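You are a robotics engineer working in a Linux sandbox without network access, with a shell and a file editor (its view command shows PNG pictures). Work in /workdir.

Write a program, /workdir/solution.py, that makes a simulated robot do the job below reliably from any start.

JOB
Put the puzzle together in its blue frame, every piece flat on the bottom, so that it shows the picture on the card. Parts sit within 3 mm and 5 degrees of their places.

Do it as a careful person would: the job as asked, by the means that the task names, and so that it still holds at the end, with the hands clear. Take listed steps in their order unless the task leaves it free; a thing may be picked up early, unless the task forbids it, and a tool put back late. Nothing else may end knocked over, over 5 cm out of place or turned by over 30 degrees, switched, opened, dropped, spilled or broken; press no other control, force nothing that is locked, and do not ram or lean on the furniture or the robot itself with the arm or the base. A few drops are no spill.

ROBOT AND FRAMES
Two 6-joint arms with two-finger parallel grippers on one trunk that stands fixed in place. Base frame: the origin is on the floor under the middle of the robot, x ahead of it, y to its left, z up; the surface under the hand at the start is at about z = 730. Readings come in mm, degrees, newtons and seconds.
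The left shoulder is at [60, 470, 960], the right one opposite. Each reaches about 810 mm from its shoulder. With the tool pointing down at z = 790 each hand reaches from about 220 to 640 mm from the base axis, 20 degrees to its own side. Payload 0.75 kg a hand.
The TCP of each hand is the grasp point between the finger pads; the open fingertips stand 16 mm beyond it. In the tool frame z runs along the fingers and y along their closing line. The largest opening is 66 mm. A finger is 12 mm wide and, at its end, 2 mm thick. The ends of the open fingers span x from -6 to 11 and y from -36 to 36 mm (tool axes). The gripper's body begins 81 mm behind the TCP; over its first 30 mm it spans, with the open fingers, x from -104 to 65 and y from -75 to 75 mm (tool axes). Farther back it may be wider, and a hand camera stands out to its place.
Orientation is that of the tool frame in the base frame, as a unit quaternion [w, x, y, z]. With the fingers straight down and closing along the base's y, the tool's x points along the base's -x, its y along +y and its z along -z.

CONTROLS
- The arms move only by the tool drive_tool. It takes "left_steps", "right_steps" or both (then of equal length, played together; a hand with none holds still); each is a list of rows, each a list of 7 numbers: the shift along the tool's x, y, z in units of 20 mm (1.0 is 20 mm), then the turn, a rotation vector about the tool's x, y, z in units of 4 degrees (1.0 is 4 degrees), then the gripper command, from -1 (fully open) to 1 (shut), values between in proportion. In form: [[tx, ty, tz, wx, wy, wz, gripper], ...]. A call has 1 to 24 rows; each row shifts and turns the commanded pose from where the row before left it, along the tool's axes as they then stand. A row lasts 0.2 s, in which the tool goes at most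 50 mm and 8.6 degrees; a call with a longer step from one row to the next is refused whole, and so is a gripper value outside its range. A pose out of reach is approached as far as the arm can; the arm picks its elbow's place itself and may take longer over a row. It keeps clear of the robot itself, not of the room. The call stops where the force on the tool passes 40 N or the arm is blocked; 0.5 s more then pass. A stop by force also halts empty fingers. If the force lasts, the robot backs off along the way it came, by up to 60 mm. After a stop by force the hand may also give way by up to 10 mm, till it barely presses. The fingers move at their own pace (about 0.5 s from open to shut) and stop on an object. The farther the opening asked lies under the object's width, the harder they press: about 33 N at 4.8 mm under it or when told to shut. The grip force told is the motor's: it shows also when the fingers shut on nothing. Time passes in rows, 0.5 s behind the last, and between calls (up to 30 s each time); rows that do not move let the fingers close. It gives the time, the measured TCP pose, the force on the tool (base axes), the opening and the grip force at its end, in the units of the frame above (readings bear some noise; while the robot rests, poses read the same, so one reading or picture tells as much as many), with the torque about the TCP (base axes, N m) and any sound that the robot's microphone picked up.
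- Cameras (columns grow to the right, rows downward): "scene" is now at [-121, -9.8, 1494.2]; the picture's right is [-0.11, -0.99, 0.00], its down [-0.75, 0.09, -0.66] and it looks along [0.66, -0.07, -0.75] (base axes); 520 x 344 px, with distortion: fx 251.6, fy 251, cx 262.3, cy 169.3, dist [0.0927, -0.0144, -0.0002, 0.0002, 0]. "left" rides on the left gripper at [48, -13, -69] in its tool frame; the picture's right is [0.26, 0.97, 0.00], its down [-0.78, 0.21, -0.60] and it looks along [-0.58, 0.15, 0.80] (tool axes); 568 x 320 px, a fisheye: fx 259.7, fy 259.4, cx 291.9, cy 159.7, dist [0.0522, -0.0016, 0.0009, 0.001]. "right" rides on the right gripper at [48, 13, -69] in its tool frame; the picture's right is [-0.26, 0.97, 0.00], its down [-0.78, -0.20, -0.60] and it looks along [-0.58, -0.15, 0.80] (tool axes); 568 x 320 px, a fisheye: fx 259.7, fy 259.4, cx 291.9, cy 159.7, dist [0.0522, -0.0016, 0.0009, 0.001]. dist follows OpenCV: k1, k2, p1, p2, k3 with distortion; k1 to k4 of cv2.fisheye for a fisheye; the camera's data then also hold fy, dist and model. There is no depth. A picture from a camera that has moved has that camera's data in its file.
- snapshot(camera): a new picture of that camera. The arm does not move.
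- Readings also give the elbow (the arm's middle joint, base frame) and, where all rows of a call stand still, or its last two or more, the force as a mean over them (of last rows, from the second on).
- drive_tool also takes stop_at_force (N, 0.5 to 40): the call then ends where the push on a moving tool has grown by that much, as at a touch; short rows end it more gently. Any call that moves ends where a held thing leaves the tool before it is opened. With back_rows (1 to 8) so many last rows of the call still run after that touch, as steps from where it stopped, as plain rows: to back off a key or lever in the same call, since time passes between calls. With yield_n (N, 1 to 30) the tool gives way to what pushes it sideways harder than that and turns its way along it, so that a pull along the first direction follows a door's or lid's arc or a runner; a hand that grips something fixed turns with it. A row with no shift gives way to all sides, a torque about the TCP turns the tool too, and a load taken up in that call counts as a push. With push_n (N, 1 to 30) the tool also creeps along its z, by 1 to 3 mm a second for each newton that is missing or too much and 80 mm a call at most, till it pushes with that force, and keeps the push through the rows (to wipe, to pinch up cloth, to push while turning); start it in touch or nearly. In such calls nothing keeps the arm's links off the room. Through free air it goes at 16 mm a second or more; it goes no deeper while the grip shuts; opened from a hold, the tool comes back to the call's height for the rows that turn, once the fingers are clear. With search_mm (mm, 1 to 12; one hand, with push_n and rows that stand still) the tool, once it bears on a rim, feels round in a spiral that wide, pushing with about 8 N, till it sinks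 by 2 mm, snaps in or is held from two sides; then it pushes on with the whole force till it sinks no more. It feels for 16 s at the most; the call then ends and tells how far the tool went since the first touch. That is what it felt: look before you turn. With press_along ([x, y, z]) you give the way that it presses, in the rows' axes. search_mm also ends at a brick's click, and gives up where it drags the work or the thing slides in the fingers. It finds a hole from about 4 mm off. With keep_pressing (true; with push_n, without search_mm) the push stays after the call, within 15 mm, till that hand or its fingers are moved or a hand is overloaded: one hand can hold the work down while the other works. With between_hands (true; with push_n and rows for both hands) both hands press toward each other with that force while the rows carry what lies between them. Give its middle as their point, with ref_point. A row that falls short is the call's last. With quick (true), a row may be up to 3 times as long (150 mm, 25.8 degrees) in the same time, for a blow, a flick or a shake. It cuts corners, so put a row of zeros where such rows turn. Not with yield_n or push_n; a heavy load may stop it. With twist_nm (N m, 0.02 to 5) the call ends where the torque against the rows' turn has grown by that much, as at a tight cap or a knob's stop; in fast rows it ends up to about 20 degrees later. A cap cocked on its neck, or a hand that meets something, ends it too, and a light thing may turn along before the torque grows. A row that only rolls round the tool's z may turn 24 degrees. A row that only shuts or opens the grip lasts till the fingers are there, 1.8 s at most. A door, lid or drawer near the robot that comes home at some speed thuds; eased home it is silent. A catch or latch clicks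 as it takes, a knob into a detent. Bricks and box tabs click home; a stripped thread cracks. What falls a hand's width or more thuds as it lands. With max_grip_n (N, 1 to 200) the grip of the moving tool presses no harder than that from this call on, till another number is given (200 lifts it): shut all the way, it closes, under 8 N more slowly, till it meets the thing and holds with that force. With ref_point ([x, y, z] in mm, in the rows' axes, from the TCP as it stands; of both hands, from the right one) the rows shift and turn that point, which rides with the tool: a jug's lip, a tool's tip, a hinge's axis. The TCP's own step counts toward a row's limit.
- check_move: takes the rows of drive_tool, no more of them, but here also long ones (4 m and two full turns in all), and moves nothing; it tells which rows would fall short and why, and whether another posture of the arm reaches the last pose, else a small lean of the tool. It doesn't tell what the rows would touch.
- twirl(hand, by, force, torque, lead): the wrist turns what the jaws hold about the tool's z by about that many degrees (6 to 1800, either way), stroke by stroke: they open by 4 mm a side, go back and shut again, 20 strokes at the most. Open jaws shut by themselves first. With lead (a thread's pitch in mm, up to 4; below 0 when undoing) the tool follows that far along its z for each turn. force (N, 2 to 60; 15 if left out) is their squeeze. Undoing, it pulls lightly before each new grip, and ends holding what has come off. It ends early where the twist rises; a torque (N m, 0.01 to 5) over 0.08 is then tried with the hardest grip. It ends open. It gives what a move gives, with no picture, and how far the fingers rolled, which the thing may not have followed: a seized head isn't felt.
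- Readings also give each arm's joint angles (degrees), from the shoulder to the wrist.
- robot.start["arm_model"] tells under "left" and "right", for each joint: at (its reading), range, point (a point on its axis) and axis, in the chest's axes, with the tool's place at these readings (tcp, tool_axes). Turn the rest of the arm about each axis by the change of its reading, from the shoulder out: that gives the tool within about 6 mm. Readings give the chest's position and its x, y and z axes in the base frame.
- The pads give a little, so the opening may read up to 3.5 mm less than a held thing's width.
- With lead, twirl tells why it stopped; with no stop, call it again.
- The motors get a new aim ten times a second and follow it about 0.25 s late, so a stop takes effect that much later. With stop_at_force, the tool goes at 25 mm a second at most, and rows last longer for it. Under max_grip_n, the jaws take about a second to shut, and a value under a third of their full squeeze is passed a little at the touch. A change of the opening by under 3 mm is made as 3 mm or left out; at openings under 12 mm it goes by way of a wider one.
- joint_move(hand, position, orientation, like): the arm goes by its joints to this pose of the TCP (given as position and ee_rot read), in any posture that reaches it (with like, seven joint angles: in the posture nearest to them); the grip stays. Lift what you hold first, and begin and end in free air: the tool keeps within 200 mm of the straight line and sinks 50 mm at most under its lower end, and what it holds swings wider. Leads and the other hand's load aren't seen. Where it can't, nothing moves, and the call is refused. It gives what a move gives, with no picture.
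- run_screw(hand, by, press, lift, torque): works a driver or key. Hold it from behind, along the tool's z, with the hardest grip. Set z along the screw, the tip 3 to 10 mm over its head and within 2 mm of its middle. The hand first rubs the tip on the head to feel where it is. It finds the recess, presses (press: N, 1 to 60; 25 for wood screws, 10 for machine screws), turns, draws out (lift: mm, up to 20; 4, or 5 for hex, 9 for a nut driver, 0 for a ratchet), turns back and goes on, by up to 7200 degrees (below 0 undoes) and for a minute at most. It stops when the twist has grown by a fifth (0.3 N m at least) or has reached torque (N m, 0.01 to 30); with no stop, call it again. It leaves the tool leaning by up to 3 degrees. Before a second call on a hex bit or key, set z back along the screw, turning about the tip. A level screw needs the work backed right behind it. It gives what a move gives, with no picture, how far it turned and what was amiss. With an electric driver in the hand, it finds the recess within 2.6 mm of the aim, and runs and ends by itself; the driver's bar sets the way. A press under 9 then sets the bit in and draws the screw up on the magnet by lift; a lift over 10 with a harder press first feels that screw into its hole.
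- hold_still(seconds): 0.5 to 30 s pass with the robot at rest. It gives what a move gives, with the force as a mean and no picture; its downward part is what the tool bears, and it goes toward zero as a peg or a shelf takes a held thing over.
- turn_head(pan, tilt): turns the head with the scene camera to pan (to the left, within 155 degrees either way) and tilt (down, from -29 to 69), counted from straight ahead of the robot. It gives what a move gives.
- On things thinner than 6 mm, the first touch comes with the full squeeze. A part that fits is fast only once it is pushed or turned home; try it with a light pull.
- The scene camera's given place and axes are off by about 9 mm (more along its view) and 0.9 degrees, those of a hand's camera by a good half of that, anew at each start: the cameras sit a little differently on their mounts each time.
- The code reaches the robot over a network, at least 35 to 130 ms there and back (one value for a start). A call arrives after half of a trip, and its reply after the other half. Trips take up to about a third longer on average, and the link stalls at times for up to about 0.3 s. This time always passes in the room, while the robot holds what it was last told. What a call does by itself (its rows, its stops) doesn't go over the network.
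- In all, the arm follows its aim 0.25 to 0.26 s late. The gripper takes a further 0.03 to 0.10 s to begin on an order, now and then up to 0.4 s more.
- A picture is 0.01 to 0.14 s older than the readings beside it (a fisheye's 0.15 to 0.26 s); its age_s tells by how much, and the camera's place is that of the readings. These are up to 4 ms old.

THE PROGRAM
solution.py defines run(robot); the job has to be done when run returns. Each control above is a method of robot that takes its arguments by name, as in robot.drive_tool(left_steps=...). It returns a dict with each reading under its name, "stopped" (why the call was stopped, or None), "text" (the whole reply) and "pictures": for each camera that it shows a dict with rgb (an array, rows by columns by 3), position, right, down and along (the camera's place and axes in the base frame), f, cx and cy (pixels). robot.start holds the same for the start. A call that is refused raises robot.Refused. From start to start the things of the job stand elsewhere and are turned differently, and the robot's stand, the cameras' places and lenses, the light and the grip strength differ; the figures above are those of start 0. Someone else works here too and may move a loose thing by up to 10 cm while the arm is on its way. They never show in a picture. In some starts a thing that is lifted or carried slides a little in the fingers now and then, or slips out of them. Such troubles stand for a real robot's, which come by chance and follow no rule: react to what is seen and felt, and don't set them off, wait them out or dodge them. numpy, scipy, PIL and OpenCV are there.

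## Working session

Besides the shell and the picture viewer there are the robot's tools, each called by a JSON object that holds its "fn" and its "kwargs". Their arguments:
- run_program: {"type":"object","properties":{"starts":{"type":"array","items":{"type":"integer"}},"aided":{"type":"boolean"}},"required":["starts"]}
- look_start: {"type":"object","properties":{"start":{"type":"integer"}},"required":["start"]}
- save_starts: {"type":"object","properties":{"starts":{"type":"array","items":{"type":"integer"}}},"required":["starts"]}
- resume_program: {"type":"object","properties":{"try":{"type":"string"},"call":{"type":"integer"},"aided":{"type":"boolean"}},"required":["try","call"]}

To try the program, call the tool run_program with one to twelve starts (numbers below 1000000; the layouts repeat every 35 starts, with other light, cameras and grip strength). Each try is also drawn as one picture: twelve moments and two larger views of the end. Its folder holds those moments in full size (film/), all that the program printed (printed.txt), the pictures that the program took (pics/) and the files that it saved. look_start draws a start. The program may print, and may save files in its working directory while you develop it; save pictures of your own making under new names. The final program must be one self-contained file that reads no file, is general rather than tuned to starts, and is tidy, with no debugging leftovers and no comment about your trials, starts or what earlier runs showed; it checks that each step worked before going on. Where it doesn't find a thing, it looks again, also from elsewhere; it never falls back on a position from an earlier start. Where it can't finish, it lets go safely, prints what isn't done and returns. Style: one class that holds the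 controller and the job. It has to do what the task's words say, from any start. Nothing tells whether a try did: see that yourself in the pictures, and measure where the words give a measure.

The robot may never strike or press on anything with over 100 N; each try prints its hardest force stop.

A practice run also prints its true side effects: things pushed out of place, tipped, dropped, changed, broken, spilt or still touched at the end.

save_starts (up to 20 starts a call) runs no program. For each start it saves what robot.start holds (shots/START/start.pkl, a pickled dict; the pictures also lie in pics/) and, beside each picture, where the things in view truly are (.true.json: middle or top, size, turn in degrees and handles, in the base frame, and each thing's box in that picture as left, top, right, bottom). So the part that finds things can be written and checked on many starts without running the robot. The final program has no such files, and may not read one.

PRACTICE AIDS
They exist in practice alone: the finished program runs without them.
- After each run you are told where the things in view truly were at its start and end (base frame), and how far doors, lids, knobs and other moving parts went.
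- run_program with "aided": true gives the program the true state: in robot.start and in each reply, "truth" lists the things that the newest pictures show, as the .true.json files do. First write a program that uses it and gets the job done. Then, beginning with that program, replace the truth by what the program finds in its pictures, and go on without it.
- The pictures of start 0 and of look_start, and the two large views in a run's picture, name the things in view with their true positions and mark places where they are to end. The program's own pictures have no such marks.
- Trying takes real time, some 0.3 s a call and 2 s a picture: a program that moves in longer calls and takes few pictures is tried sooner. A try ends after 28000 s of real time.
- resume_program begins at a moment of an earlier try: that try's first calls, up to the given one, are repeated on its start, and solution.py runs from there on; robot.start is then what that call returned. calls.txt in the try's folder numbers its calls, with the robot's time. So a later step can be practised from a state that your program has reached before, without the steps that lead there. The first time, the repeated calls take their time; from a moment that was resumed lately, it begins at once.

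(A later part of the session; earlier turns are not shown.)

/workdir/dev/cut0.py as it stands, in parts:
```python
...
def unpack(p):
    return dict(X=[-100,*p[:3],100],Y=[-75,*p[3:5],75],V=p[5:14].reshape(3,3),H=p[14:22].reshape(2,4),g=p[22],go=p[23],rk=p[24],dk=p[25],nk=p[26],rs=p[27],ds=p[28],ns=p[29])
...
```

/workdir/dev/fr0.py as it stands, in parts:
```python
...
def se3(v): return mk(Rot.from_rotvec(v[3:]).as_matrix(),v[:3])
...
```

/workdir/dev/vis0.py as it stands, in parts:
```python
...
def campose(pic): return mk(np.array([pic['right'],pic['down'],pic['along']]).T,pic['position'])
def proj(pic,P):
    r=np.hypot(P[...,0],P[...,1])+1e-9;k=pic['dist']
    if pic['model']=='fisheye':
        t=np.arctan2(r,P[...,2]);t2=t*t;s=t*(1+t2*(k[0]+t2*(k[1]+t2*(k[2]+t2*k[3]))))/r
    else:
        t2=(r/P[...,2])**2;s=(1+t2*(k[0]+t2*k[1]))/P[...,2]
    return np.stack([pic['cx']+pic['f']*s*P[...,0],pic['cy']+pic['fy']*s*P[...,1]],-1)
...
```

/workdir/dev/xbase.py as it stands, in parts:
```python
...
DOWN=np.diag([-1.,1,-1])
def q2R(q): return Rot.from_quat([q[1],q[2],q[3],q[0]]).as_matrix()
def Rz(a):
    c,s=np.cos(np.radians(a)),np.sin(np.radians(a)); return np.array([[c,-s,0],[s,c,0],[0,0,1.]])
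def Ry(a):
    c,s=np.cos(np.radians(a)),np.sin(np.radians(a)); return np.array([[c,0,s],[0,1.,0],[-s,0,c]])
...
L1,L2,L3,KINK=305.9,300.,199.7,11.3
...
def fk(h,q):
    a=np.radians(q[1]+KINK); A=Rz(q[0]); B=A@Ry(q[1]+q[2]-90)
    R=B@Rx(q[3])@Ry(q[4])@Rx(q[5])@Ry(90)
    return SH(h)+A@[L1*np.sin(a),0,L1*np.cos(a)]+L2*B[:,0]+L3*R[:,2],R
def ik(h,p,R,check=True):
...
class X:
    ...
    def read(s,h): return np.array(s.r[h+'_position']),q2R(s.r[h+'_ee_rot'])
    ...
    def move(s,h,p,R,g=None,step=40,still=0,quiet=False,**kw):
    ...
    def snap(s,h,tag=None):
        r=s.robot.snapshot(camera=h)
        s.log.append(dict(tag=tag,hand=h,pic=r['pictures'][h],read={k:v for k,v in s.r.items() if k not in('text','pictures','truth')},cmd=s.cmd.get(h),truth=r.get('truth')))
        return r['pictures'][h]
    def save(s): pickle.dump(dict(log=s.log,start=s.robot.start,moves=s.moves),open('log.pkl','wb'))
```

View /workdir/dev/out/m.png

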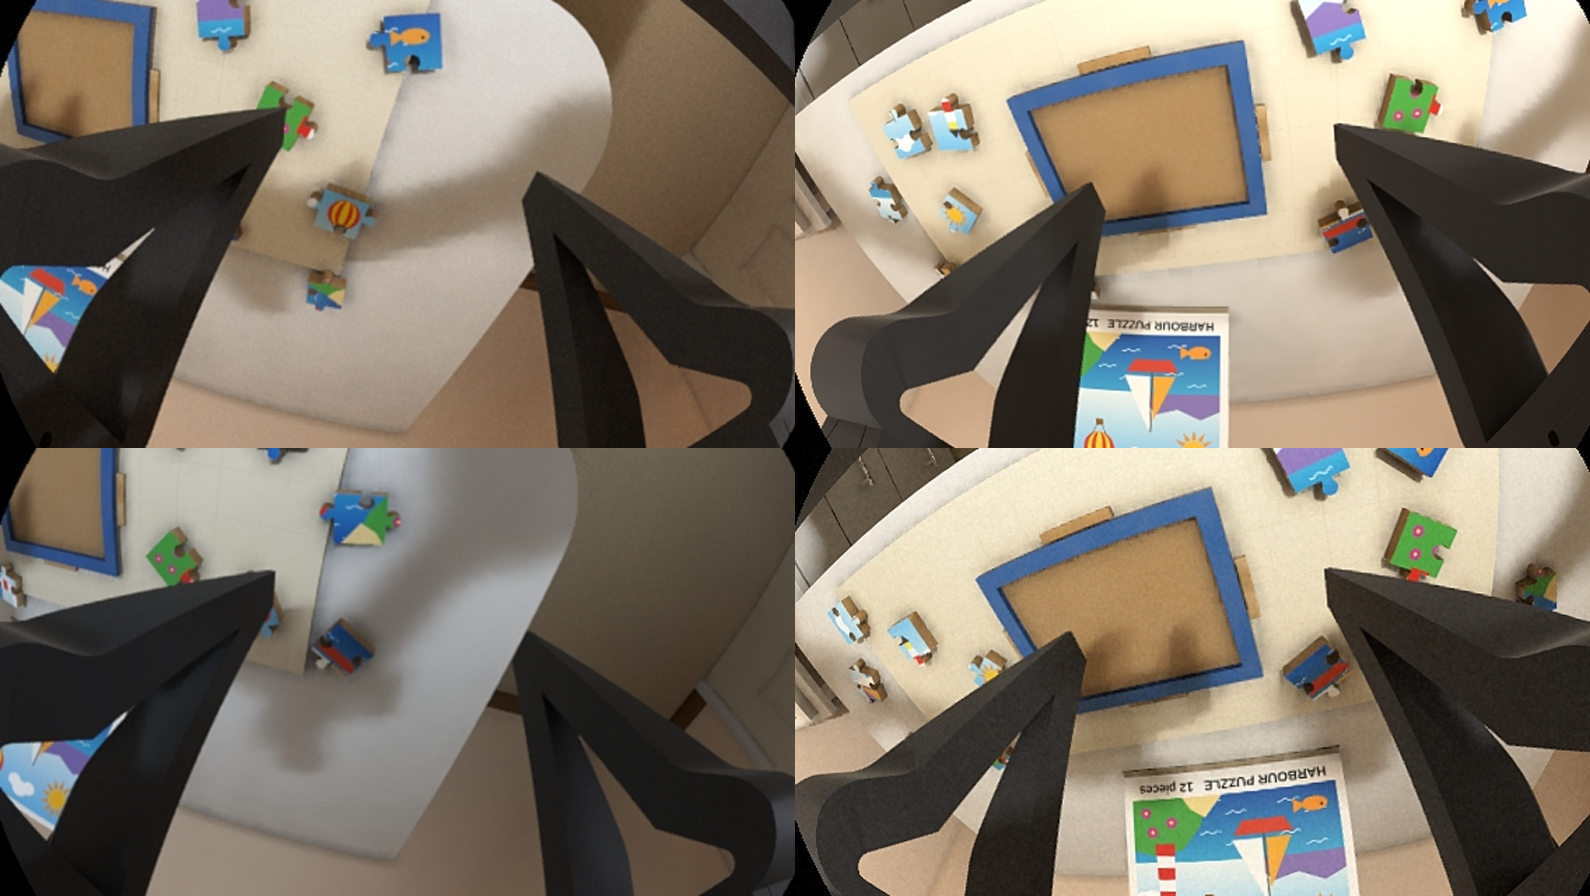

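```bash
cd /workdir/dev; cat > c1.py <<'EOF'
exec(open('cut0.py').read())
p,views=pickle.load(open('views2.pkl','rb'));m=unpack(p)
k=0;D={}
for run in ['006_start16','007_start1','007_start28']:
    for e in pickle.load(open(f'../runs/{run}/log.pkl','rb'))['log']:
        if e['tag'][0]!='piece': continue
        v=views[k];k+=1;t=e['tag'][2]
        if np.median(abs(v['r']))>0.07 or t['tilt']>0: continue
        Tw=mk(Rz(t['yaw']),np.array(t['centre'])+[0,0,8]);Tc=v['T']@mk(np.eye(3),v['ctr'])
        h=e['hand'];rd=e['read'];Tt=mk(q2R(rd[h+'_ee_rot']),rd[h+'_position'])
        D.setdefault((run,h),[]).append((ik(h,Tt[:3,3],Tt[:3,:3],False),inv(Tt)@campose(e['pic']),Tw,Tc))
def grav(q):
    a=np.radians(q[1]+KINK);b=np.radians(q[1]+q[2]-90)
    _,R=fk('left',np.r_[0,q[1:]]);r3=R[0,2]*0.12
    return np.array([0,.3*np.sin(a)*2+.3*np.cos(b)*1.2+r3*.8,.3*np.cos(b)*1.2+r3*.8,R[1,2]*.1,r3*.8,0])
for (run,h),d in D.items():
    for mode in (0,1,2):
        def f(x,raw=False):
            out=[]
            for q,M,Tw,Tc in d:
                pp,R=fk(h,q+x[:6]*(mode>0)+(mode>1)*grav(q)*x[12:18]);E=inv(Tw)@mk(R,pp)@M@se3(np.r_[x[6:9],np.radians(x[9:12])])@Tc
                out.append(np.r_[E[:3,3],np.degrees(Rot.from_matrix(E[:3,:3]).as_rotvec())])
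            if raw: return np.array(out)
            return np.r_[(np.array(out)*[1,1,1,2,2,2]).ravel(),x[:6]/3,x[6:9]/3,x[9:12]/.4,x[12:]/5]
        x=least_squares(f,np.zeros(18),loss='soft_l1').x if mode else np.zeros(18)
        print(run,h,len(d),mode,'rms',np.sqrt((f(x,1)**2).mean(0)),'' if mode==0 else ('dq',x[:6],'mount',x[6:12],x[12:] if mode>1 else ''))
EOF
python c1.py | sed 's/array//g'
```

```text
006_start16 right 26 0 rms [3.68 3.82 8.21 1.83 1.9  1.8 ] 
006_start16 right 26 1 rms [1.41 0.9  0.32 0.34 0.36 0.35] ('dq', ([ 1.04, -0.28,  0.98, -2.39, -2.09,  1.03]), 'mount', ([ 0.83, -1.9 ,  5.74, -0.55, -0.16, -0.11]), '')
006_start16 right 26 2 rms [0.71 0.82 0.35 0.34 0.37 0.32] ('dq', ([ 1.04,  0.62, -0.16, -2.39, -2.45,  1.06]), 'mount', ([ 0.65, -1.83,  4.23, -0.34, -0.21, -0.14]), ([  0.  ,  -1.25,   5.08, -11.42,  -0.81,   0.  ]))
006_start16 left 22 0 rms [2.04 2.12 8.41 1.49 1.88 3.52] 
006_start16 left 22 1 rms [0.34 0.44 0.23 0.19 0.27 0.31] ('dq', ([ 0.87, -0.39,  1.  , -2.65, -1.23, -1.26]), 'mount', ([ 0.92, -0.74,  7.27,  0.06,  0.07,  0.01]), '')
006_start16 left 22 2 rms [0.32 0.3  0.22 0.18 0.23 0.3 ] ('dq', ([ 0.88, -0.6 ,  0.7 , -2.65, -1.24, -1.26]), 'mount', ([ 0.85, -1.24,  8.33,  0.09,  0.08,  0.02]), ([-0.  , -0.  ,  1.43, -2.66, -1.01,  0.  ]))
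007_start1 right 29 0 rms [6.16 6.56 3.63 2.88 2.91 7.54] 
007_start1 right 29 1 rms [1.15 0.52 0.81 0.63 0.44 0.35] ('dq', ([-2.09, -0.24, -0.13,  5.36,  0.63,  1.7 ]), 'mount', ([-0.51, -2.61,  1.37,  0.15,  0.19,  0.19]), '')
007_start1 right 29 2 rms [1.07 0.46 0.81 0.65 0.44 0.35] ('dq', ([-2.07,  0.68, -0.66,  5.39,  0.32,  1.68]), 'mount', ([-0.71, -2.15, -0.43,  0.21,  0.15,  0.17]), ([-0.  , -1.04,  2.33, -0.88, -0.44,  0.  ]))
007_start1 left 22 0 rms [1.42 2.63 5.92 1.3  0.77 1.4 ] 
007_start1 left 22 1 rms [0.56 0.29 0.3  0.45 0.29 0.32] ('dq', ([-0.14,  0.36, -0.94,  0.89,  1.64, -1.88]), 'mount', ([ 0.69,  1.48, -4.01,  0.15, -0.13, -0.14]), '')
007_start1 left 22 2 rms [0.49 0.28 0.29 0.44 0.3  0.32] ('dq', ([-0.14,  0.46, -0.77,  0.88,  1.67, -1.88]), 'mount', ([ 0.66,  1.64, -4.33,  0.12, -0.13, -0.14]), ([ 0.  , -0.02, -0.88,  1.11,  0.  ,  0.  ]))
007_start28 right 24 0 rms [3.22 3.43 2.   1.75 1.73 0.81] 
007_start28 right 24 1 rms [0.36 0.4  0.4  0.39 0.34 0.28] ('dq', ([-1.15,  0.15, -0.09,  3.02,  0.1 , -2.7 ]), 'mount', ([ 0.57,  3.28,  0.4 ,  0.06, -0.16, -0.18]), '')
007_start28 right 24 2 rms [0.38 0.34 0.4  0.39 0.34 0.27] ('dq', ([-1.15, -0.1 ,  0.13,  3.01,  0.2 , -2.69]), 'mount', ([ 0.61,  3.13,  0.85,  0.04, -0.15, -0.17]), ([-0.  ,  0.33, -1.02, -0.45, -0.08,  0.  ]))
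007_start28 left 21 0 rms [ 2.73  2.61 12.28  3.08  2.85  0.74] 
007_start28 left 21 1 rms [0.48 0.77 0.74 0.46 0.5  0.21] ('dq', ([-1.45,  0.85, -0.96,  4.27,  0.68, -3.68]), 'mount', ([-3.57, -2.47,  9.15, -0.41, -0.02, -0.03]), '')
007_start28 left 21 2 rms [0.36 0.69 0.62 0.42 0.56 0.21] ('dq', ([-1.4 ,  1.79, -0.63,  4.23,  0.54, -3.64]), 'mount', ([-3.35, -1.28,  6.07, -0.39,  0.  , -0.01]), ([ 0.  , -0.58, -1.78,  1.26,  2.02,  0.  ]))
```

```bash
cd /workdir/dev; cat > x4.py <<'EOF'
def run(robot):
    s=X(robot)
    for h in ('left','right'):
        sg=1 if h=='left' else -1
        p=[330,130 if sg>0 else -400,900]
        s.move(h,p,DOWN@Ry(-20))
        for g in (-1,-0.5,0,0.5,1,0.5,-0.5):
            s.g[h]=g
            s.r=robot.drive_tool(**{h+'_steps':[[0,0,0,0,0,0,g]]*3})
            print(h,g,s.r[h+'_gripper_width'],s.r[h+'_finger_force'],s.r['time_s'])
            s.snap(h,('finger',g))
    s.save()
EOF
cat xbase.py x4.py > ../solution.py
```

```text
(no output)
```

{"fn": "run_program", "kwargs": {"starts": [0]}}

```text
start 0: the program ran to its end; ended at 24 s after 30 calls; force stops 0; side effects: none; picture: runs/012_start0/film.png
truly, at the start (base frame, mm): puzzle piece middle [315.0, 137.0, 747.0], turned -67.0 degrees; puzzle piece middle [325.0, -30.0, 747.0], turned 104.0 degrees; puzzle piece middle [458.0, -497.0, 747.0], turned -57.0 degrees; puzzle piece middle [556.0, -19.0, 747.0], turned 111.0 degrees; puzzle piece middle [569.0, -600.0, 746.0], turned -85.0 degrees; puzzle piece middle [327.0, -506.0, 747.0], turned -90.0 degrees; puzzle piece middle [629.0, 133.0, 743.0], turned -177.0 degrees; puzzle piece middle [414.0, -635.0, 738.0], turned -105.0 degrees; puzzle piece middle [499.0, 127.0, 747.0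], turned 86.0 degrees; puzzle piece middle [416.0, 51.0, 747.0], turned -14.0 degrees; puzzle piece middle [605.0, -378.0, 746.0], turned -10.0 degrees; puzzle piece middle [340.0, -427.0, 747.0], turned -103.0 degrees; puzzle frame middle [430.0, -225.0, 745.0], turned -90.0 degrees; cream project board middle [430.0, -225.0, 737.0], turned -90.0 degrees
truly, at the end (base frame, mm): puzzle piece middle [315.0, 137.0, 747.0], turned -67.0 degrees; puzzle piece middle [325.0, -30.0, 747.0], turned 104.0 degrees; puzzle piece middle [458.0, -497.0, 747.0], turned -57.0 degrees; puzzle piece middle [556.0, -19.0, 747.0], turned 111.0 degrees; puzzle piece middle [327.0, -506.0, 747.0], turned -90.0 degrees; puzzle piece middle [629.0, 133.0, 743.0], turned -177.0 degrees; puzzle piece middle [414.0, -635.0, 738.0], turned -105.0 degrees; puzzle piece middle [499.0, 127.0, 747.0], turned 86.0 degrees; puzzle piece middle [416.0, 51.0, 747.0], turned -14.0 degrees; puzzle piece middle [605.0, -378.0, 746.0], turned -10.0 degrees; puzzle piece middle [340.0, -427.0, 747.0], turned -103.0 degrees; puzzle frame middle [430.0, -225.0, 745.0], turned -90.0 degrees; cream project board middle [430.0, -225.0, 737.0], turned -90.0 degrees; harbour picture card middle [755.0, -338.0, 841.0], turned -99.0 degrees
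left cmd [330. 130. 900.] err [ 0.9 -1.5  6.8] ang [-0.4  0.1  0.5] [0.9, -0.6, 2.4] None 65.9
left -1 65.9 0.1 2.3
left -0.5 50.0 0.0 4.0
left 0 33.0 0.1 5.6
left 0.5 17.0 0.1 7.1
left 1 0.0 25.8 8.3
left 0.5 16.0 0.0 9.8
left -0.5 50.0 0.0 11.2
right cmd [ 330. -400.  900.] err [ 1.9  3.8 -0.3] ang [ 0.5  0.5 -0.3] [4.8, 2.4, -0.1] None 65.9
right -1 65.9 0.0 14.7
right -0.5 50.0 0.1 16.1
right 0 33.0 0.1 17.6
right 0.5 17.0 0.0 19.0
right 1 0.0 25.4 20.5
right 0.5 16.0 0.0 21.9
right -0.5 48.9 0.1 23.4
```

```bash
cd /workdir/dev; rm -f out/m.png; python -c "
exec(open('cut0.py').read())
L=pickle.load(open('../runs/012_start0/log.pkl','rb'))['log']
ims=[]
for k in (7,8,9,11):
    im=L[k]['pic']['rgb'][60:320,140:440,::-1]
    im=(255*(im/255.)**0.6).astype(np.uint8)
    ims.append(cv2.resize(im,None,fx=2.5,fy=2.5,interpolation=cv2.INTER_CUBIC))
cv2.imwrite('out/m.png',np.vstack([np.hstack(ims[:2]),np.hstack(ims[2:])]))
"
```

```text
(no output)
```

View /workdir/dev/out/m.png

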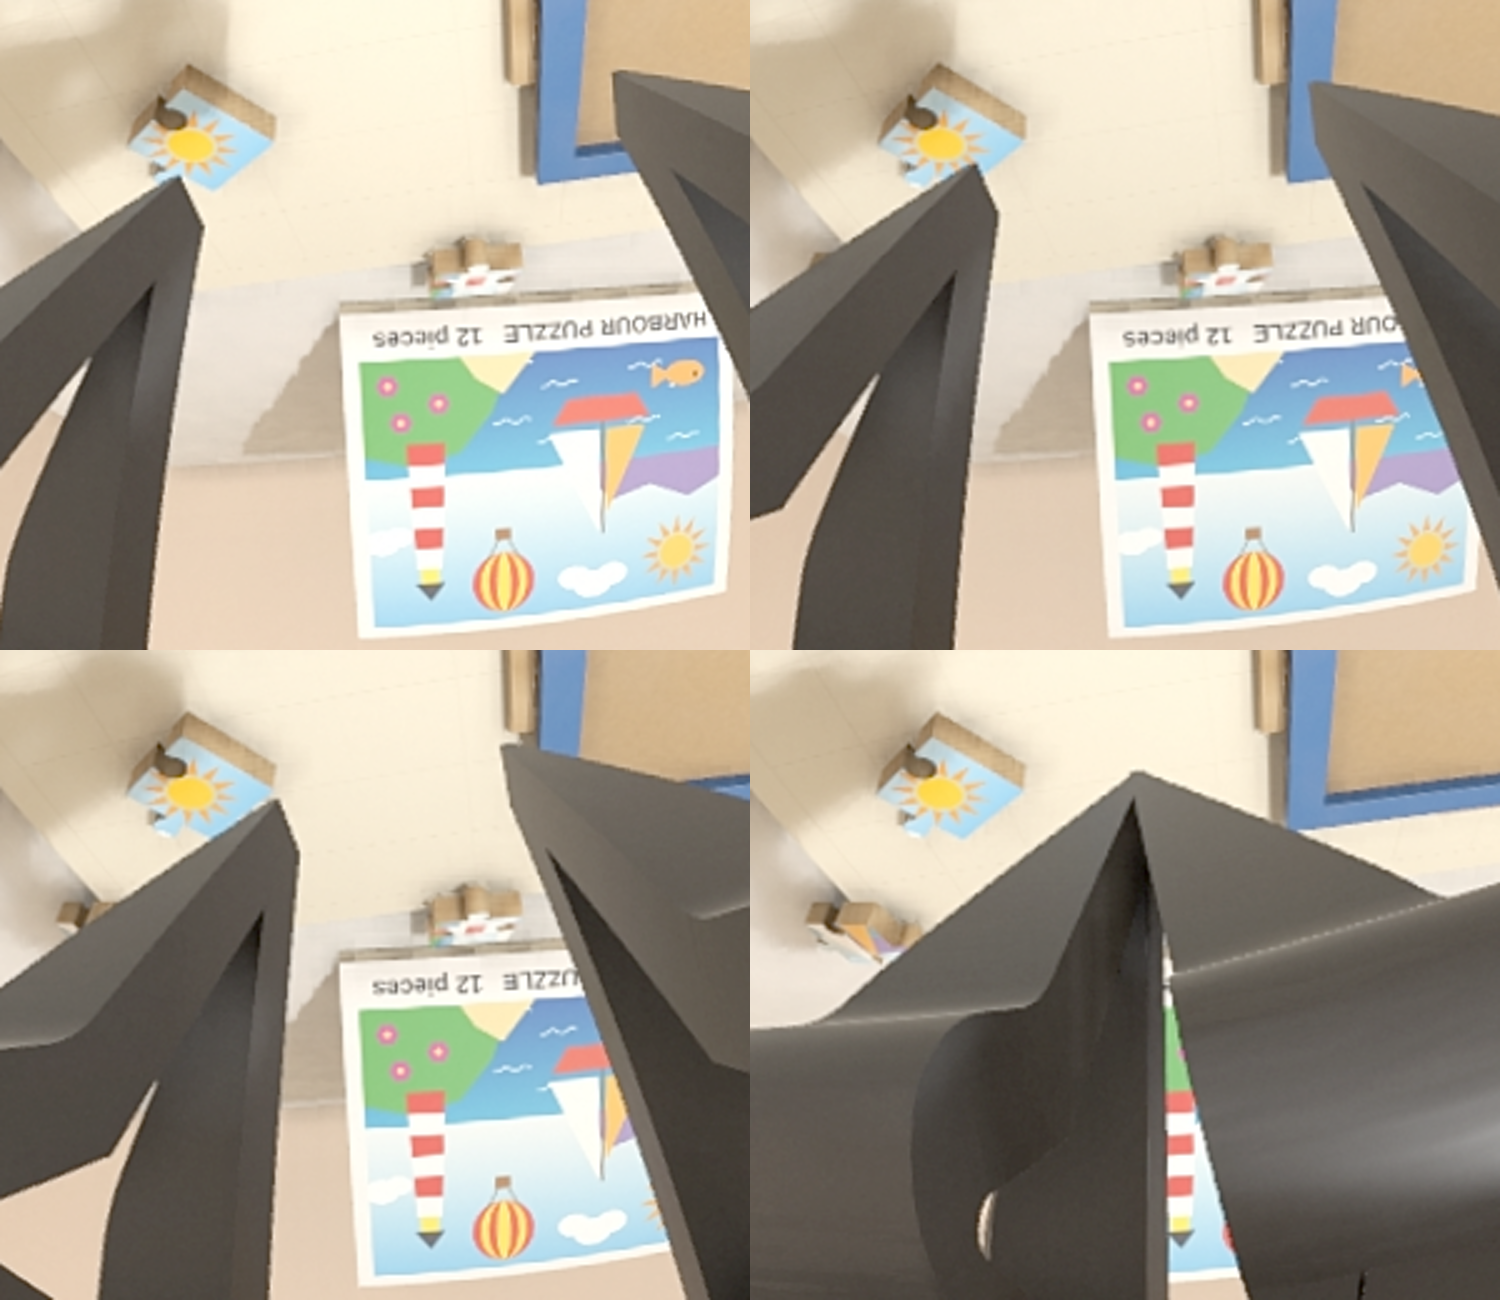

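```bash
cd /workdir/dev; cat > c2.py <<'EOF'
exec(open('cut0.py').read())
def lines(g,w):
    xa,xb,kb,xo,t,ka,kc=g;P=[];D=[];O=[]
    for s in (1,-1):
        for a,b,n,o in [((xa-1.2,0,16),(xb+1.2,0,16),8,(0,0,1)),((xb+kb*2,0,14),(xb+kb*32,0,-16),16,(-1,0,0)),((xo+ka*2,t+kc*2,14),(xo+ka*25,t+kc*25,-9),16,(0.3,1,0))]:
            a=(np.array(a)+[0,w/2,0])*[1,s,1];b=(np.array(b)+[0,w/2,0])*[1,s,1]
            P+=list(np.linspace(a,b,n));D+=[(b-a)/np.linalg.norm(b-a)]*n;O+=[np.array(o)*[1,s,1]]*n
    return np.array(P),np.array(D),np.array(O)
def srch(pic,T,g,w,rng):
    P,D,O=lines(g,w);uv=proj(pic,app(T,P));tg=proj(pic,app(T,P+.1*D))-uv;tg/=np.linalg.norm(tg,axis=1)[:,None]
    n=np.stack([tg[:,1],-tg[:,0]],1);n*=np.sign(((proj(pic,app(T,P+.1*O))-uv)*n).sum(1))[:,None]
    s=np.arange(-rng-3,rng+3.01,.5);img=pic['rgb'].astype(np.float32).max(2)
    G=(uv[:,None]+s[None,:,None]*n[:,None]).astype(np.float32);prof=cv2.remap(img,G[...,0],G[...,1],cv2.INTER_LINEAR)
    d=gaussian_filter1d(prof,1.4,axis=1,order=1)*2*(np.roll(prof,5,1)<95)
    k=6+np.argmax(d[:,6:-6],1);i=np.arange(len(P));a,b,c=d[i,k-1],d[i,k],d[i,k+1]
    off=s[k]+0.5*np.clip(0.5*(a-c)/np.minimum(a-2*b+c,-1e-6),-.5,.5)
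    return uv+off[:,None]*n,n,b>12
sets=[]
for s in range(35):
    st=pickle.load(open(f'../shots/{s}/start.pkl','rb'))
    for h in ('left','right'): sets.append(dict(h=h,s=s,M=inv(mk(q2R(st[h+'_ee_rot']),st[h+'_position']))@campose(st['pictures'][h]),v=[(st['pictures'][h],66.)]))
L=pickle.load(open('../runs/012_start0/log.pkl','rb'))['log']
for k,h in enumerate(('left','right')): sets[k]['v']+=[(e['pic'],e['read'][h+'_gripper_width']) for e in L if e['hand']==h and e['tag'][1]<.3]
g=np.array([6,-6,-.1,6,2,.3,.3])
for S in sets: S['x']=np.zeros(6)
Tm=lambda S,x:inv(S['M']@se3(np.r_[x[:3],np.radians(x[3:])]))
def res(S,x,g): return np.concatenate([(((proj(pic,app(Tm(S,x),lines(g,w)[0]))-q)*n).sum(1))[ok] for (pic,w),(q,n,ok) in zip(S['v'],S['o'])])
pr=np.array([3,3,4,.35,.35,.35])/0.4
for rng in (25,25,15,8,4,3,2,2):
    H=np.eye(7)*np.array([1,1,1,.1,.1,1,1])*.1;b=np.zeros(7)
    for S in sets:
        S['o']=[srch(pic,Tm(S,S['x']),g,w,rng) for pic,w in S['v']]
        S['x']=least_squares(lambda x:np.r_[res(S,x,g),x/pr],S['x'],loss='cauchy',f_scale=max(.5,rng/5)).x
        r=res(S,S['x'],g);wt=1/(1+(r/max(.5,rng/5))**2);S['r']=r
        A=np.stack([(res(S,S['x']+e*1e-3,g)-r)/1e-3 for e in np.eye(6)],1);B=np.stack([(res(S,S['x'],g+e*1e-4)-r)/1e-4 for e in np.eye(7)],1)
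        AA=np.linalg.inv(A.T@(A*wt[:,None])+np.diag(1/pr**2));AB=A.T@(B*wt[:,None])
        H+=B.T@(B*wt[:,None])-AB.T@AA@AB;b+=B.T@(r*wt)
    g=g-np.linalg.solve(H,b)
    X_=np.array([S['x'] for S in sets])
    print(rng,g.round(3).tolist(),np.median(np.abs(np.concatenate([S['r'] for S in sets]))).round(2),X_.mean(0),X_.std(0))
print(np.array([np.median(abs(S['r'])) for S in sets]));print([len(S['r']) for S in sets])
for S in sets:
    if S['s'] in(0,1,16,28): print(S['s'],S['h'],S['x'])
print(sets[0]['M'],sets[1]['M'],np.std([S['M'] for S in sets[::2]],0))
EOF
python c2.py
```

```text
25 [-12.434, -2.049, -0.149, 9.101, 1.3, 0.264, 0.247] 0.71 [-0.13 -1.8   2.42 -1.69  0.28  0.19] [3.36 2.34 6.44 0.96 1.95 0.75]
25 [-93.08, 5.65, -0.177, 16.926, 1.197, 0.237, 0.252] 0.4 [-0.22 -0.47  1.05  0.48  0.33  0.15] [3.24 2.53 6.12 0.8  1.18 0.62]
15 [-98.336, 1.216, -0.203, 16.66, -4.986, 0.235, 0.288] 0.43 [ 0.59 -4.85 -4.7  -0.28 -0.07  0.37] [4.08 4.81 6.82 0.71 1.07 1.9 ]
8 [-96.957, -1.502, -0.184, 12.011, -2.777, 0.251, 0.255] 0.2 [ 0.67 -4.77  2.67  1.35 -0.16  0.21] [3.49 3.63 6.35 0.72 1.01 1.63]
4 [-97.044, -3.226, -0.179, 10.028, -2.026, 0.285, 0.144] 0.08 [ 0.53 -4.84  5.74  1.05 -0.08  0.26] [3.29 3.16 6.57 0.82 0.94 1.49]
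3 [-97.036, -4.334, -0.177, 8.691, -2.064, 0.28, 0.149] 0.08 [ 0.52 -4.32  7.17  0.87 -0.07  0.27] [3.23 3.   6.67 0.93 1.15 1.6 ]
2 [-97.032, -5.127, -0.175, 7.986, -3.265, 0.203, 0.339] 0.08 [ 0.44 -3.31  7.61  0.87 -0.04  0.25] [3.25 2.93 6.72 0.91 1.22 1.61]
2 [-97.038, -5.724, -0.173, 7.958, -4.96, 0.149, 0.451] 0.08 [ 0.48 -2.36  7.68  0.85 -0.07  0.26] [3.1  2.89 6.77 0.84 1.14 1.61]
[0.34 0.42 0.07 0.06 0.05 0.14 0.09 0.07 0.08 0.08 0.04 0.03 0.08 0.07 0.04 0.04 0.06 0.07 0.07 0.05 0.08 0.11 0.07 0.09 0.08 0.07 0.06 0.11 0.05 0.08 0.06 0.11 0.1  0.05 0.07 0.08 0.09 0.08 0.07
 0.04 0.05 0.09 0.08 0.08 0.06 0.09 0.05 0.08 0.07 0.05 0.08 0.06 0.07 0.07 0.05 0.07 0.05 0.05 0.04 0.11 0.04 0.06 0.06 0.06 0.06 0.12 0.05 0.05 0.06 0.07]
[144, 148, 34, 32, 34, 43, 31, 34, 33, 34, 30, 34, 34, 34, 32, 31, 34, 33, 34, 32, 34, 34, 34, 34, 33, 34, 34, 34, 34, 31, 21, 35, 35, 34, 34, 34, 33, 33, 34, 34, 34, 29, 30, 33, 33, 34, 34, 32, 31, 34, 34, 34, 34, 34, 34, 30, 34, 34, 34, 34, 34, 33, 34, 30, 38, 32, 32, 21, 34, 34]
0 left [ 6.04 -1.2  13.91  0.19 -3.95  0.33]
0 right [-8.15 -0.27  9.93  1.16  3.41 -0.8 ]
1 left [ 0.49 -0.87  4.09  0.89 -0.17 -1.52]
1 right [ 1.12 -2.27  6.85  1.53 -0.04  2.6 ]
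16 left [ 0.13 -6.46 18.93 -0.08  0.03 -2.  ]
16 right [ 1.02 -5.32 15.43 -0.04  0.17  1.5 ]
28 left [-1.05 -6.2  18.14 -0.22 -1.59 -1.29]
28 right [ 0.89 -0.45  9.95  0.31  0.1   2.19]
[[  0.26  -0.78  -0.58  47.19]
 [  0.97   0.21   0.15 -11.85]
 [  0.    -0.6    0.8  -69.78]
 [  0.     0.     0.     1.  ]] [[ -0.26  -0.78  -0.58  48.34]
 [  0.97  -0.2   -0.15  12.22]
 [  0.    -0.6    0.8  -69.  ]
 [  0.     0.     0.     1.  ]] [[0.   0.   0.   0.85]
 [0.   0.   0.   0.27]
 [0.   0.   0.   1.11]
 [0.   0.   0.   0.  ]]
```

```bash
cd /workdir/dev; python - <<'EOF'
s=open('c2.py').read()
s=s.replace("xa,xb,kb,xo,t,ka,kc=g;","_,xb,kb,xo,t,ka,kc=g;xa=xb+11;")
s=s.replace("g=np.array([6,-6,-.1,6,2,.3,.3])","g=np.array([6,-6,-.18,6,1,.28,.2])")
s=s.replace("pr=np.array","""def coarse(S):
    pic,w=S['v'][0];P,D,O=lines(g,w);img=np.minimum(cv2.GaussianBlur(pic['rgb'].astype(np.float32).max(2),(0,0),1.5),130)
    G=np.stack(np.meshgrid(*[np.arange(-12,12.1,1.)]*3),-1).reshape(-1,3);T=inv(S['M'])
    uv=proj(pic,app(T,P));tg=proj(pic,app(T,P+.1*D))-uv;tg/=np.linalg.norm(tg,axis=1)[:,None]
    n=np.stack([tg[:,1],-tg[:,0]],1);n*=np.sign(((proj(pic,app(T,P+.1*O))-uv)*n).sum(1))[:,None]
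    uv=proj(pic,app(T,P)[None]-G[:,None]);f=lambda u:cv2.remap(img,u[...,0].astype(np.float32),u[...,1].astype(np.float32),1)
    S['x'][:3]=G[(f(uv+2.5*n)-f(uv-2.5*n)).sum(1).argmax()]
for S in sets: coarse(S)
pr=np.array""")
s=s.replace("for rng in (25,25,15,8,4,3,2,2)","for rng in (8,6,5,4,4,3,2,2)").replace("np.array([1,1,1,.1,.1,1,1])*.1","np.array([1,1,1,10,10,1000,1000])*1.")
open('c2.py','w').write(s)
EOF
python c2.py | head -30
```

```text
8 [6.0, -4.547, -0.169, 6.044, 0.837, 0.269, 0.218] 0.5 [0.23 1.95 3.81 0.53 0.02 0.27] [3.15 2.37 6.07 0.73 1.81 0.79]
6 [6.0, -4.034, -0.167, 6.127, 1.089, 0.261, 0.247] 0.21 [0.12 2.74 1.22 0.5  0.09 0.11] [3.04 2.52 6.17 0.62 1.56 0.64]
5 [6.0, -3.845, -0.165, 6.209, 1.284, 0.26, 0.255] 0.11 [0.03 2.5  0.78 0.38 0.14 0.08] [3.24 2.64 6.17 0.57 1.67 0.64]
4 [6.0, -3.734, -0.164, 6.275, 1.427, 0.261, 0.255] 0.11 [-0.01  2.26  0.65  0.29  0.17  0.05] [3.38 2.66 6.16 0.56 1.75 0.57]
4 [6.0, -3.645, -0.163, 6.337, 1.521, 0.262, 0.255] 0.11 [-0.03  2.09  0.57  0.24  0.19  0.03] [3.48 2.65 6.16 0.57 1.79 0.57]
3 [6.0, -3.576, -0.163, 6.383, 1.601, 0.263, 0.254] 0.11 [-0.02  1.97  0.52  0.2   0.18  0.02] [3.59 2.68 6.16 0.57 1.83 0.57]
2 [6.0, -3.52, -0.163, 6.42, 1.665, 0.263, 0.252] 0.1 [-0.03  1.89  0.49  0.19  0.18  0.02] [3.65 2.68 6.16 0.57 1.86 0.56]
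2 [6.0, -3.47, -0.163, 6.455, 1.711, 0.264, 0.252] 0.1 [-0.03  1.84  0.45  0.19  0.18  0.02] [3.68 2.68 6.16 0.57 1.87 0.56]
[0.19 0.27 0.08 0.07 0.12 0.12 0.07 0.07 0.08 0.14 0.08 0.1  0.09 0.11 0.1  0.09 0.1  0.11 0.07 0.15 0.1  0.08 0.15 0.11 0.1  0.1  0.07 0.08 0.07 0.09 0.08 0.1  0.14 0.13 0.08 0.08 0.09 0.07 0.12
 0.07 0.13 0.08 0.08 0.07 0.08 0.09 0.06 0.13 0.08 0.08 0.09 0.07 0.07 0.12 0.07 0.09 0.14 0.09 0.09 0.13 0.15 0.14 0.1  0.09 0.1  0.1  0.07 0.21 0.14 0.11]
[395, 390, 73, 78, 65, 79, 75, 79, 77, 79, 76, 80, 60, 80, 70, 76, 74, 78, 79, 75, 76, 80, 76, 79, 76, 77, 73, 79, 63, 40, 60, 80, 79, 79, 70, 77, 79, 79, 68, 80, 78, 74, 60, 79, 62, 79, 70, 78, 70, 80, 79, 80, 77, 80, 80, 77, 68, 76, 76, 80, 72, 77, 80, 77, 76, 79, 75, 48, 80, 78]
0 left [ 1.9   3.15  6.14 -0.58 -1.56 -0.88]
0 right [-4.48  3.42  2.31  0.28  1.38  0.46]
1 left [ 3.51  3.6  -3.82  0.24 -1.7  -0.34]
1 right [-3.72  0.38  0.69  0.86  2.35  0.63]
16 left [ 2.9  -0.12 10.35 -0.23 -1.47 -0.45]
16 right [-2.2  -0.5   7.92 -0.34  1.88  0.14]
28 left [-0.36 -1.04 10.55 -0.42 -1.91 -0.8 ]
28 right [-2.49  4.5   1.96 -0.09  1.82  0.53]
[[  0.26  -0.78  -0.58  47.19]
 [  0.97   0.21   0.15 -11.85]
 [  0.    -0.6    0.8  -69.78]
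 [  0.     0.     0.     1.  ]] [[ -0.26  -0.78  -0.58  48.34]
 [  0.97  -0.2   -0.15  12.22]
 [  0.    -0.6    0.8  -69.  ]
 [  0.     0.     0.     1.  ]] [[0.   0.   0.   0.85]
 [0.   0.   0.   0.27]
 [0.   0.   0.   1.11]
 [0.   0.   0.   0.  ]]
```

```bash
cd /workdir/dev; python - <<'EOF'
s=open('c2.py').read()
s=s.replace("_,xb,kb,xo,t,ka,kc=g;xa=xb+11;","y0,xb,kb,xo,t,ka,kc,ky,zt,zs=g;xa=xb+11;")
s=s.replace("((xa-1.2,0,16),(xb+1.2,0,16),8,(0,0,1)),((xb+kb*2,0,14),(xb+kb*32,0,-16)","((xa-1.2,y0,zt+zs),(xb+1.2,y0,zt-zs),8,(0,0,1)),((xb+kb*2,y0+2*ky,14),(xb+kb*32,y0+32*ky,-16)")
s=s.replace("g=np.array([6,-6,-.18,6,1,.28,.2])","g=np.array([0,-5,-.18,6,1,.28,.25,.04,16,0])")
s=s.replace("np.eye(7)","np.eye(10)").replace("np.zeros(7)","np.zeros(10)").replace("np.array([1,1,1,10,10,1000,1000])*1.","np.array([1,1,1,1,1,100,100,1,1e6,1])*.3")
s=s.replace("for rng in (8,6,5,4,4,3,2,2)","for rng in (8,6,5,4,4,3,2,2,2,2,2,2)")
open('c2.py','w').write(s)
EOF
python c2.py | head -26
```

```text
8 [0.035, -3.621, -0.301, 6.355, 2.19, 0.245, 0.342, 0.08, 16.0, 0.166] 0.21 [ 0.11  0.25  0.63 -1.08  0.12  0.08] [2.53 2.51 6.19 0.6  1.16 0.7 ]
6 [-0.064, -2.746, -0.346, 6.979, 2.302, 0.217, 0.401, 0.096, 16.0, -0.003] 0.11 [ 0.2   0.46  0.27 -0.57  0.08  0.06] [2.6  2.88 6.26 0.38 0.72 0.53]
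5 [-0.065, -2.321, -0.352, 7.401, 2.267, 0.21, 0.413, 0.097, 16.0, -0.016] 0.09 [ 0.22  0.48  0.25 -0.19  0.07  0.05] [2.72 3.09 6.27 0.26 0.67 0.51]
4 [-0.056, -2.134, -0.354, 7.599, 2.273, 0.209, 0.415, 0.097, 16.0, -0.037] 0.08 [ 0.19  0.39  0.07 -0.05  0.09  0.04] [2.77 3.12 6.27 0.24 0.71 0.52]
4 [-0.059, -2.015, -0.354, 7.717, 2.272, 0.209, 0.415, 0.097, 16.0, -0.055] 0.09 [ 0.19  0.29 -0.04 -0.02  0.09  0.04] [2.78 3.12 6.27 0.23 0.72 0.52]
3 [-0.057, -1.967, -0.354, 7.761, 2.276, 0.208, 0.415, 0.097, 16.0, -0.046] 0.09 [ 0.18  0.22 -0.09 -0.01  0.09  0.04] [2.8  3.13 6.27 0.23 0.73 0.52]
2 [-0.058, -1.944, -0.355, 7.782, 2.272, 0.208, 0.417, 0.097, 16.0, -0.032] 0.08 [ 0.17  0.19 -0.13 -0.01  0.1   0.04] [2.81 3.13 6.27 0.23 0.75 0.53]
2 [-0.059, -1.926, -0.355, 7.795, 2.278, 0.208, 0.416, 0.097, 16.0, -0.028] 0.08 [ 0.17  0.17 -0.14 -0.01  0.1   0.04] [2.8  3.13 6.27 0.23 0.74 0.52]
2 [-0.06, -1.914, -0.355, 7.805, 2.281, 0.208, 0.417, 0.097, 16.0, -0.029] 0.08 [ 0.17  0.16 -0.14 -0.01  0.1   0.04] [2.81 3.14 6.27 0.23 0.75 0.52]
2 [-0.059, -1.906, -0.355, 7.813, 2.284, 0.208, 0.417, 0.097, 16.0, -0.027] 0.08 [ 0.17  0.15 -0.15 -0.01  0.1   0.04] [2.81 3.14 6.27 0.23 0.74 0.52]
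2 [-0.059, -1.9, -0.355, 7.819, 2.281, 0.208, 0.417, 0.097, 16.0, -0.027] 0.08 [ 0.17  0.14 -0.15 -0.01  0.1   0.04] [2.81 3.14 6.27 0.23 0.74 0.52]
2 [-0.058, -1.897, -0.355, 7.822, 2.284, 0.208, 0.417, 0.097, 16.0, -0.027] 0.08 [ 0.17  0.14 -0.16 -0.01  0.1   0.04] [2.81 3.14 6.27 0.23 0.74 0.52]
[0.09 0.1  0.06 0.05 0.08 0.07 0.07 0.08 0.08 0.08 0.09 0.07 0.09 0.08 0.1  0.09 0.07 0.11 0.08 0.1  0.08 0.1  0.08 0.11 0.08 0.07 0.08 0.09 0.06 0.07 0.12 0.08 0.09 0.09 0.07 0.07 0.08 0.08 0.08
 0.06 0.09 0.06 0.07 0.08 0.07 0.09 0.06 0.09 0.07 0.08 0.06 0.07 0.07 0.1  0.07 0.08 0.08 0.09 0.08 0.08 0.07 0.1  0.08 0.08 0.08 0.1  0.06 0.17 0.09 0.09]
[395, 392, 71, 77, 64, 80, 75, 79, 76, 79, 77, 80, 59, 80, 73, 78, 71, 79, 79, 75, 76, 80, 72, 80, 75, 78, 75, 79, 64, 49, 58, 80, 79, 80, 69, 78, 80, 80, 67, 80, 79, 72, 60, 78, 64, 80, 69, 79, 68, 80, 80, 80, 75, 80, 77, 77, 66, 77, 75, 80, 74, 76, 80, 77, 77, 78, 76, 51, 77, 79]
0 left [-0.51  1.99  5.51 -0.46 -0.03 -0.37]
0 right [-2.25  1.58  1.51  0.01 -0.04  0.1 ]
1 left [ 0.29  1.82 -4.52  0.    0.09  0.06]
1 right [-0.27 -1.91  0.08  0.36  0.33  0.3 ]
16 left [ 0.46 -1.16  9.88  0.03  0.12 -0.01]
16 right [ 1.1  -2.25  7.54 -0.48 -0.17 -0.32]
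28 left [-3.78 -2.24 10.39 -0.22  0.25 -0.11]
28 right [ 0.67  3.18  1.43 -0.06 -0.03  0.08]
[[  0.26  -0.78  -0.58  47.19]
 [  0.97   0.21   0.15 -11.85]
 [  0.    -0.6    0.8  -69.78]
```

```bash
cd /workdir/dev; cat > x5.py <<'EOF'
def run(robot):
    s=X(robot)
    s.move('left',[300,450,1000],DOWN,quiet=True)
    h='right'
    def row(p0,R0,p,R): return [*(R0.T@(np.array(p)-p0)/20),*(np.degrees(Rot.from_matrix(R0.T@R).as_rotvec())/4),-1]
    first=True
    for y in (-200,-470):
      for yaw in (0,90,160,-90):
        if y==-470 and yaw==-90: continue
        for z in (760,800):
          out=[]
          for lean in (0,25):
            R=Rz(yaw)@DOWN@Ry(lean);p0,R0=s.cmd[h]
            xs=list(range(300,100,-10))
            rows=[row(p0,R0,[330,y,z],R)]+[row(np.array([a,y,z]),R,[b,y,z],R) for a,b in zip([330]+xs,xs)]
            r=robot.check_move(right_steps=rows)
            if first: print({k:v for k,v in r.items() if k!='pictures'});first=False
            out.append(r['text'][:150].replace('\n',' | '))
          print(y,yaw,z,out)
EOF
cat xbase.py x5.py > ../solution.py
```

```text
(no output)
```

{"fn": "run_program", "kwargs": {"starts": [0]}}

```text
start 0: the program ran to its end; ended at 5 s after 29 calls; force stops 0; side effects: none; picture: runs/013_start0/film.png
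truly, at the start (base frame, mm): puzzle piece middle [315.0, 137.0, 747.0], turned -67.0 degrees; puzzle piece middle [325.0, -30.0, 747.0], turned 104.0 degrees; puzzle piece middle [458.0, -497.0, 747.0], turned -57.0 degrees; puzzle piece middle [556.0, -19.0, 747.0], turned 111.0 degrees; puzzle piece middle [569.0, -600.0, 746.0], turned -85.0 degrees; puzzle piece middle [327.0, -506.0, 747.0], turned -90.0 degrees; puzzle piece middle [629.0, 133.0, 743.0], turned -177.0 degrees; puzzle piece middle [414.0, -635.0, 738.0], turned -105.0 degrees; puzzle piece middle [499.0, 127.0, 747.0], turned 86.0 degrees; puzzle piece middle [416.0, 51.0, 747.0], turned -14.0 degrees; puzzle piece middle [605.0, -378.0, 746.0], turned -10.0 degrees; puzzle piece middle [340.0, -427.0, 747.0], turned -103.0 degrees; puzzle frame middle [430.0, -225.0, 745.0], turned -90.0 degrees; cream project board middle [430.0, -225.0, 737.0], turned -90.0 degrees
truly, at the end (base frame, mm): puzzle piece middle [315.0, 137.0, 747.0], turned -67.0 degrees; puzzle piece middle [325.0, -30.0, 747.0], turned 104.0 degrees; puzzle piece middle [458.0, -497.0, 747.0], turned -57.0 degrees; puzzle piece middle [556.0, -19.0, 747.0], turned 111.0 degrees; puzzle piece middle [569.0, -600.0, 746.0], turned -85.0 degrees; puzzle piece middle [327.0, -506.0, 747.0], turned -90.0 degrees; puzzle piece middle [629.0, 133.0, 743.0], turned -177.0 degrees; puzzle piece middle [414.0, -635.0, 738.0], turned -105.0 degrees; puzzle piece middle [499.0, 127.0, 747.0], turned 86.0 degrees; puzzle piece middle [416.0, 51.0, 747.0], turned -14.0 degrees; puzzle piece middle [605.0, -378.0, 746.0], turned -10.0 degrees; puzzle piece middle [340.0, -427.0, 747.0], turned -103.0 degrees; puzzle frame middle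 [430.0, -225.0, 745.0], turned -90.0 degrees; cream project board middle [430.0, -225.0, 737.0], turned -90.0 degrees
 15, 16, 17, 18, 19, 20, 21 (row 9: the arm would meet the robot's body; short by 5.0 mm and 0.", "right hand would fall short: row 8, 9, 10, 11, 12, 13, 14, 15, 16, 17, 18, 19, 20, 21 (row 8: the arm would meet the robot's body; short by 11.0 mm an"]
-200 -90 800 ["right hand would fall short: row 10, 11, 12, 13, 14, 15, 16, 17, 18, 19, 20, 21 (row 10: the arm would meet the robot's body; short by 10.0 mm and 0.0", "right hand would fall short: row 9, 10, 11, 12, 13, 14, 15, 16, 17, 18, 19, 20, 21 (row 9: the arm would meet the robot's body; short by 4.0 mm and 0."]
-470 0 760 ["right hand would fall short: row 9, 10, 11, 12, 13, 14, 15, 16, 17, 18, 19, 20, 21 (row 9: the arm would meet the robot's body; short by 4.0 mm and 0.", "right hand would fall short: row 14, 15, 16, 17, 18, 19, 20, 21 (row 14: the arm would meet the robot's body; short by 10.0 mm and 0.0 degrees; no cle"]
-470 0 800 ["right hand would fall short: row 10, 11, 12, 13, 14, 15, 16, 17, 18, 19, 20, 21 (row 10: the arm would meet the robot's body; short by 6.0 mm and 0.0 ", "right hand would fall short: row 14, 15, 16, 17, 18, 19, 20, 21 (row 14: the arm would meet the robot's body; short by 11.0 mm and 0.0 degrees; no cle"]
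-470 90 760 ["right hand would fall short: row 8, 9, 10, 11, 12, 13, 14, 15, 16, 17, 18, 19, 20, 21 (row 8: the arm would meet the robot's body; short by 10.0 mm an", "right hand would fall short: row 8, 9, 10, 11, 12, 13, 14, 15, 16, 17, 18, 19, 20, 21 (row 8: the arm would meet the robot's body; short by 11.0 mm an"]
-470 90 800 ["right hand would fall short: row 9, 10, 11, 12, 13, 14, 15, 16, 17, 18, 19, 20, 21 (row 9: the arm would meet the robot's body; short by 10.0 mm and 0", "right hand would fall short: row 9, 10, 11, 12, 13, 14, 15, 16, 17, 18, 19, 20, 21 (row 9: the arm would meet the robot's body; short by 10.0 mm and 0"]
-470 160 760 ["right hand would fall short: row 5, 6, 7, 8, 9, 10, 11, 12, 13, 14, 15, 16, 17, 18, 19, 20, 21 (row 5: the arm would meet the robot's body; short by 6", "right hand would fall short: row 2, 3, 4, 5, 6, 7, 8, 9, 10, 11, 12, 13, 14, 15, 16, 17, 18, 19, 20, 21 (row 2: the arm would meet the robot's body; s"]
-470 160 800 ["right hand would fall short: row 7, 8, 9, 10, 11, 12, 13, 14, 15, 16, 17, 18, 19, 20, 21 (row 7: the arm would meet the robot's body; short by 8.0 mm ", "right hand would fall short: row 2, 3, 4, 5, 6, 7, 8, 9, 10, 11, 12, 13, 14, 15, 16, 17, 18, 19, 20, 21 (row 2: the arm would meet the robot's body; s"]
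```

```bash
cd /workdir; head -c 900 runs/013_start0/printed.txt; echo; python - <<'EOF'
import re
for l in open('runs/013_start0/printed.txt').read().split('\n')[1:]:
    m=re.findall(r"\(row (\d+): the arm would ([a-z' ]*); short by ([\d.]+)",l)
    if m: print(l.split('[')[0],[(320-10*int(a)+float(c)) for a,b,c in m])
EOF
```

```text
{'stopped': None, 'text': "right hand would fall short: row 10, 11, 12, 13, 14, 15, 16, 17, 18, 19, 20, 21 (row 10: the arm would meet the robot's body; short by 10.0 mm and 0.0 degrees; no clear posture reaches the last pose from here)", 'right hand would fall short': "row 10, 11, 12, 13, 14, 15, 16, 17, 18, 19, 20, 21 (row 10: the arm would meet the robot's body; short by 10.0 mm and 0.0 degrees; no clear posture reaches the last pose from here)"}
-200 0 760 ["right hand would fall short: row 10, 11, 12, 13, 14, 15, 16, 17, 18, 19, 20, 21 (row 10: the arm would meet the robot's body; short by 10.0 mm and 0.0", "right hand would fall short: row 14, 15, 16, 17, 18, 19, 20, 21 (row 14: the arm would meet the robot's body; short by 5.0 mm and 0.0 degrees; no clea"]
-200 0 800 ["right hand would fall short: row 13, 14, 15, 16, 17, 18, 19, 20, 21 (row 13: the arm would meet the robot's body;
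-200 0 760  [230.0, 185.0]
-200 0 800  [194.0, 191.0]
-200 90 760  [236.0, 251.0]
-200 90 800  [230.0, 234.0]
-200 160 760  [220.0]
-200 160 800  [212.0, 234.0]
-200 -90 760  [235.0, 251.0]
-200 -90 800  [230.0, 234.0]
-470 0 760  [234.0, 190.0]
-470 0 800  [226.0, 191.0]
-470 90 760  [250.0, 251.0]
-470 90 800  [240.0, 240.0]
-470 160 760  [276.0]
-470 160 800  [258.0]
```

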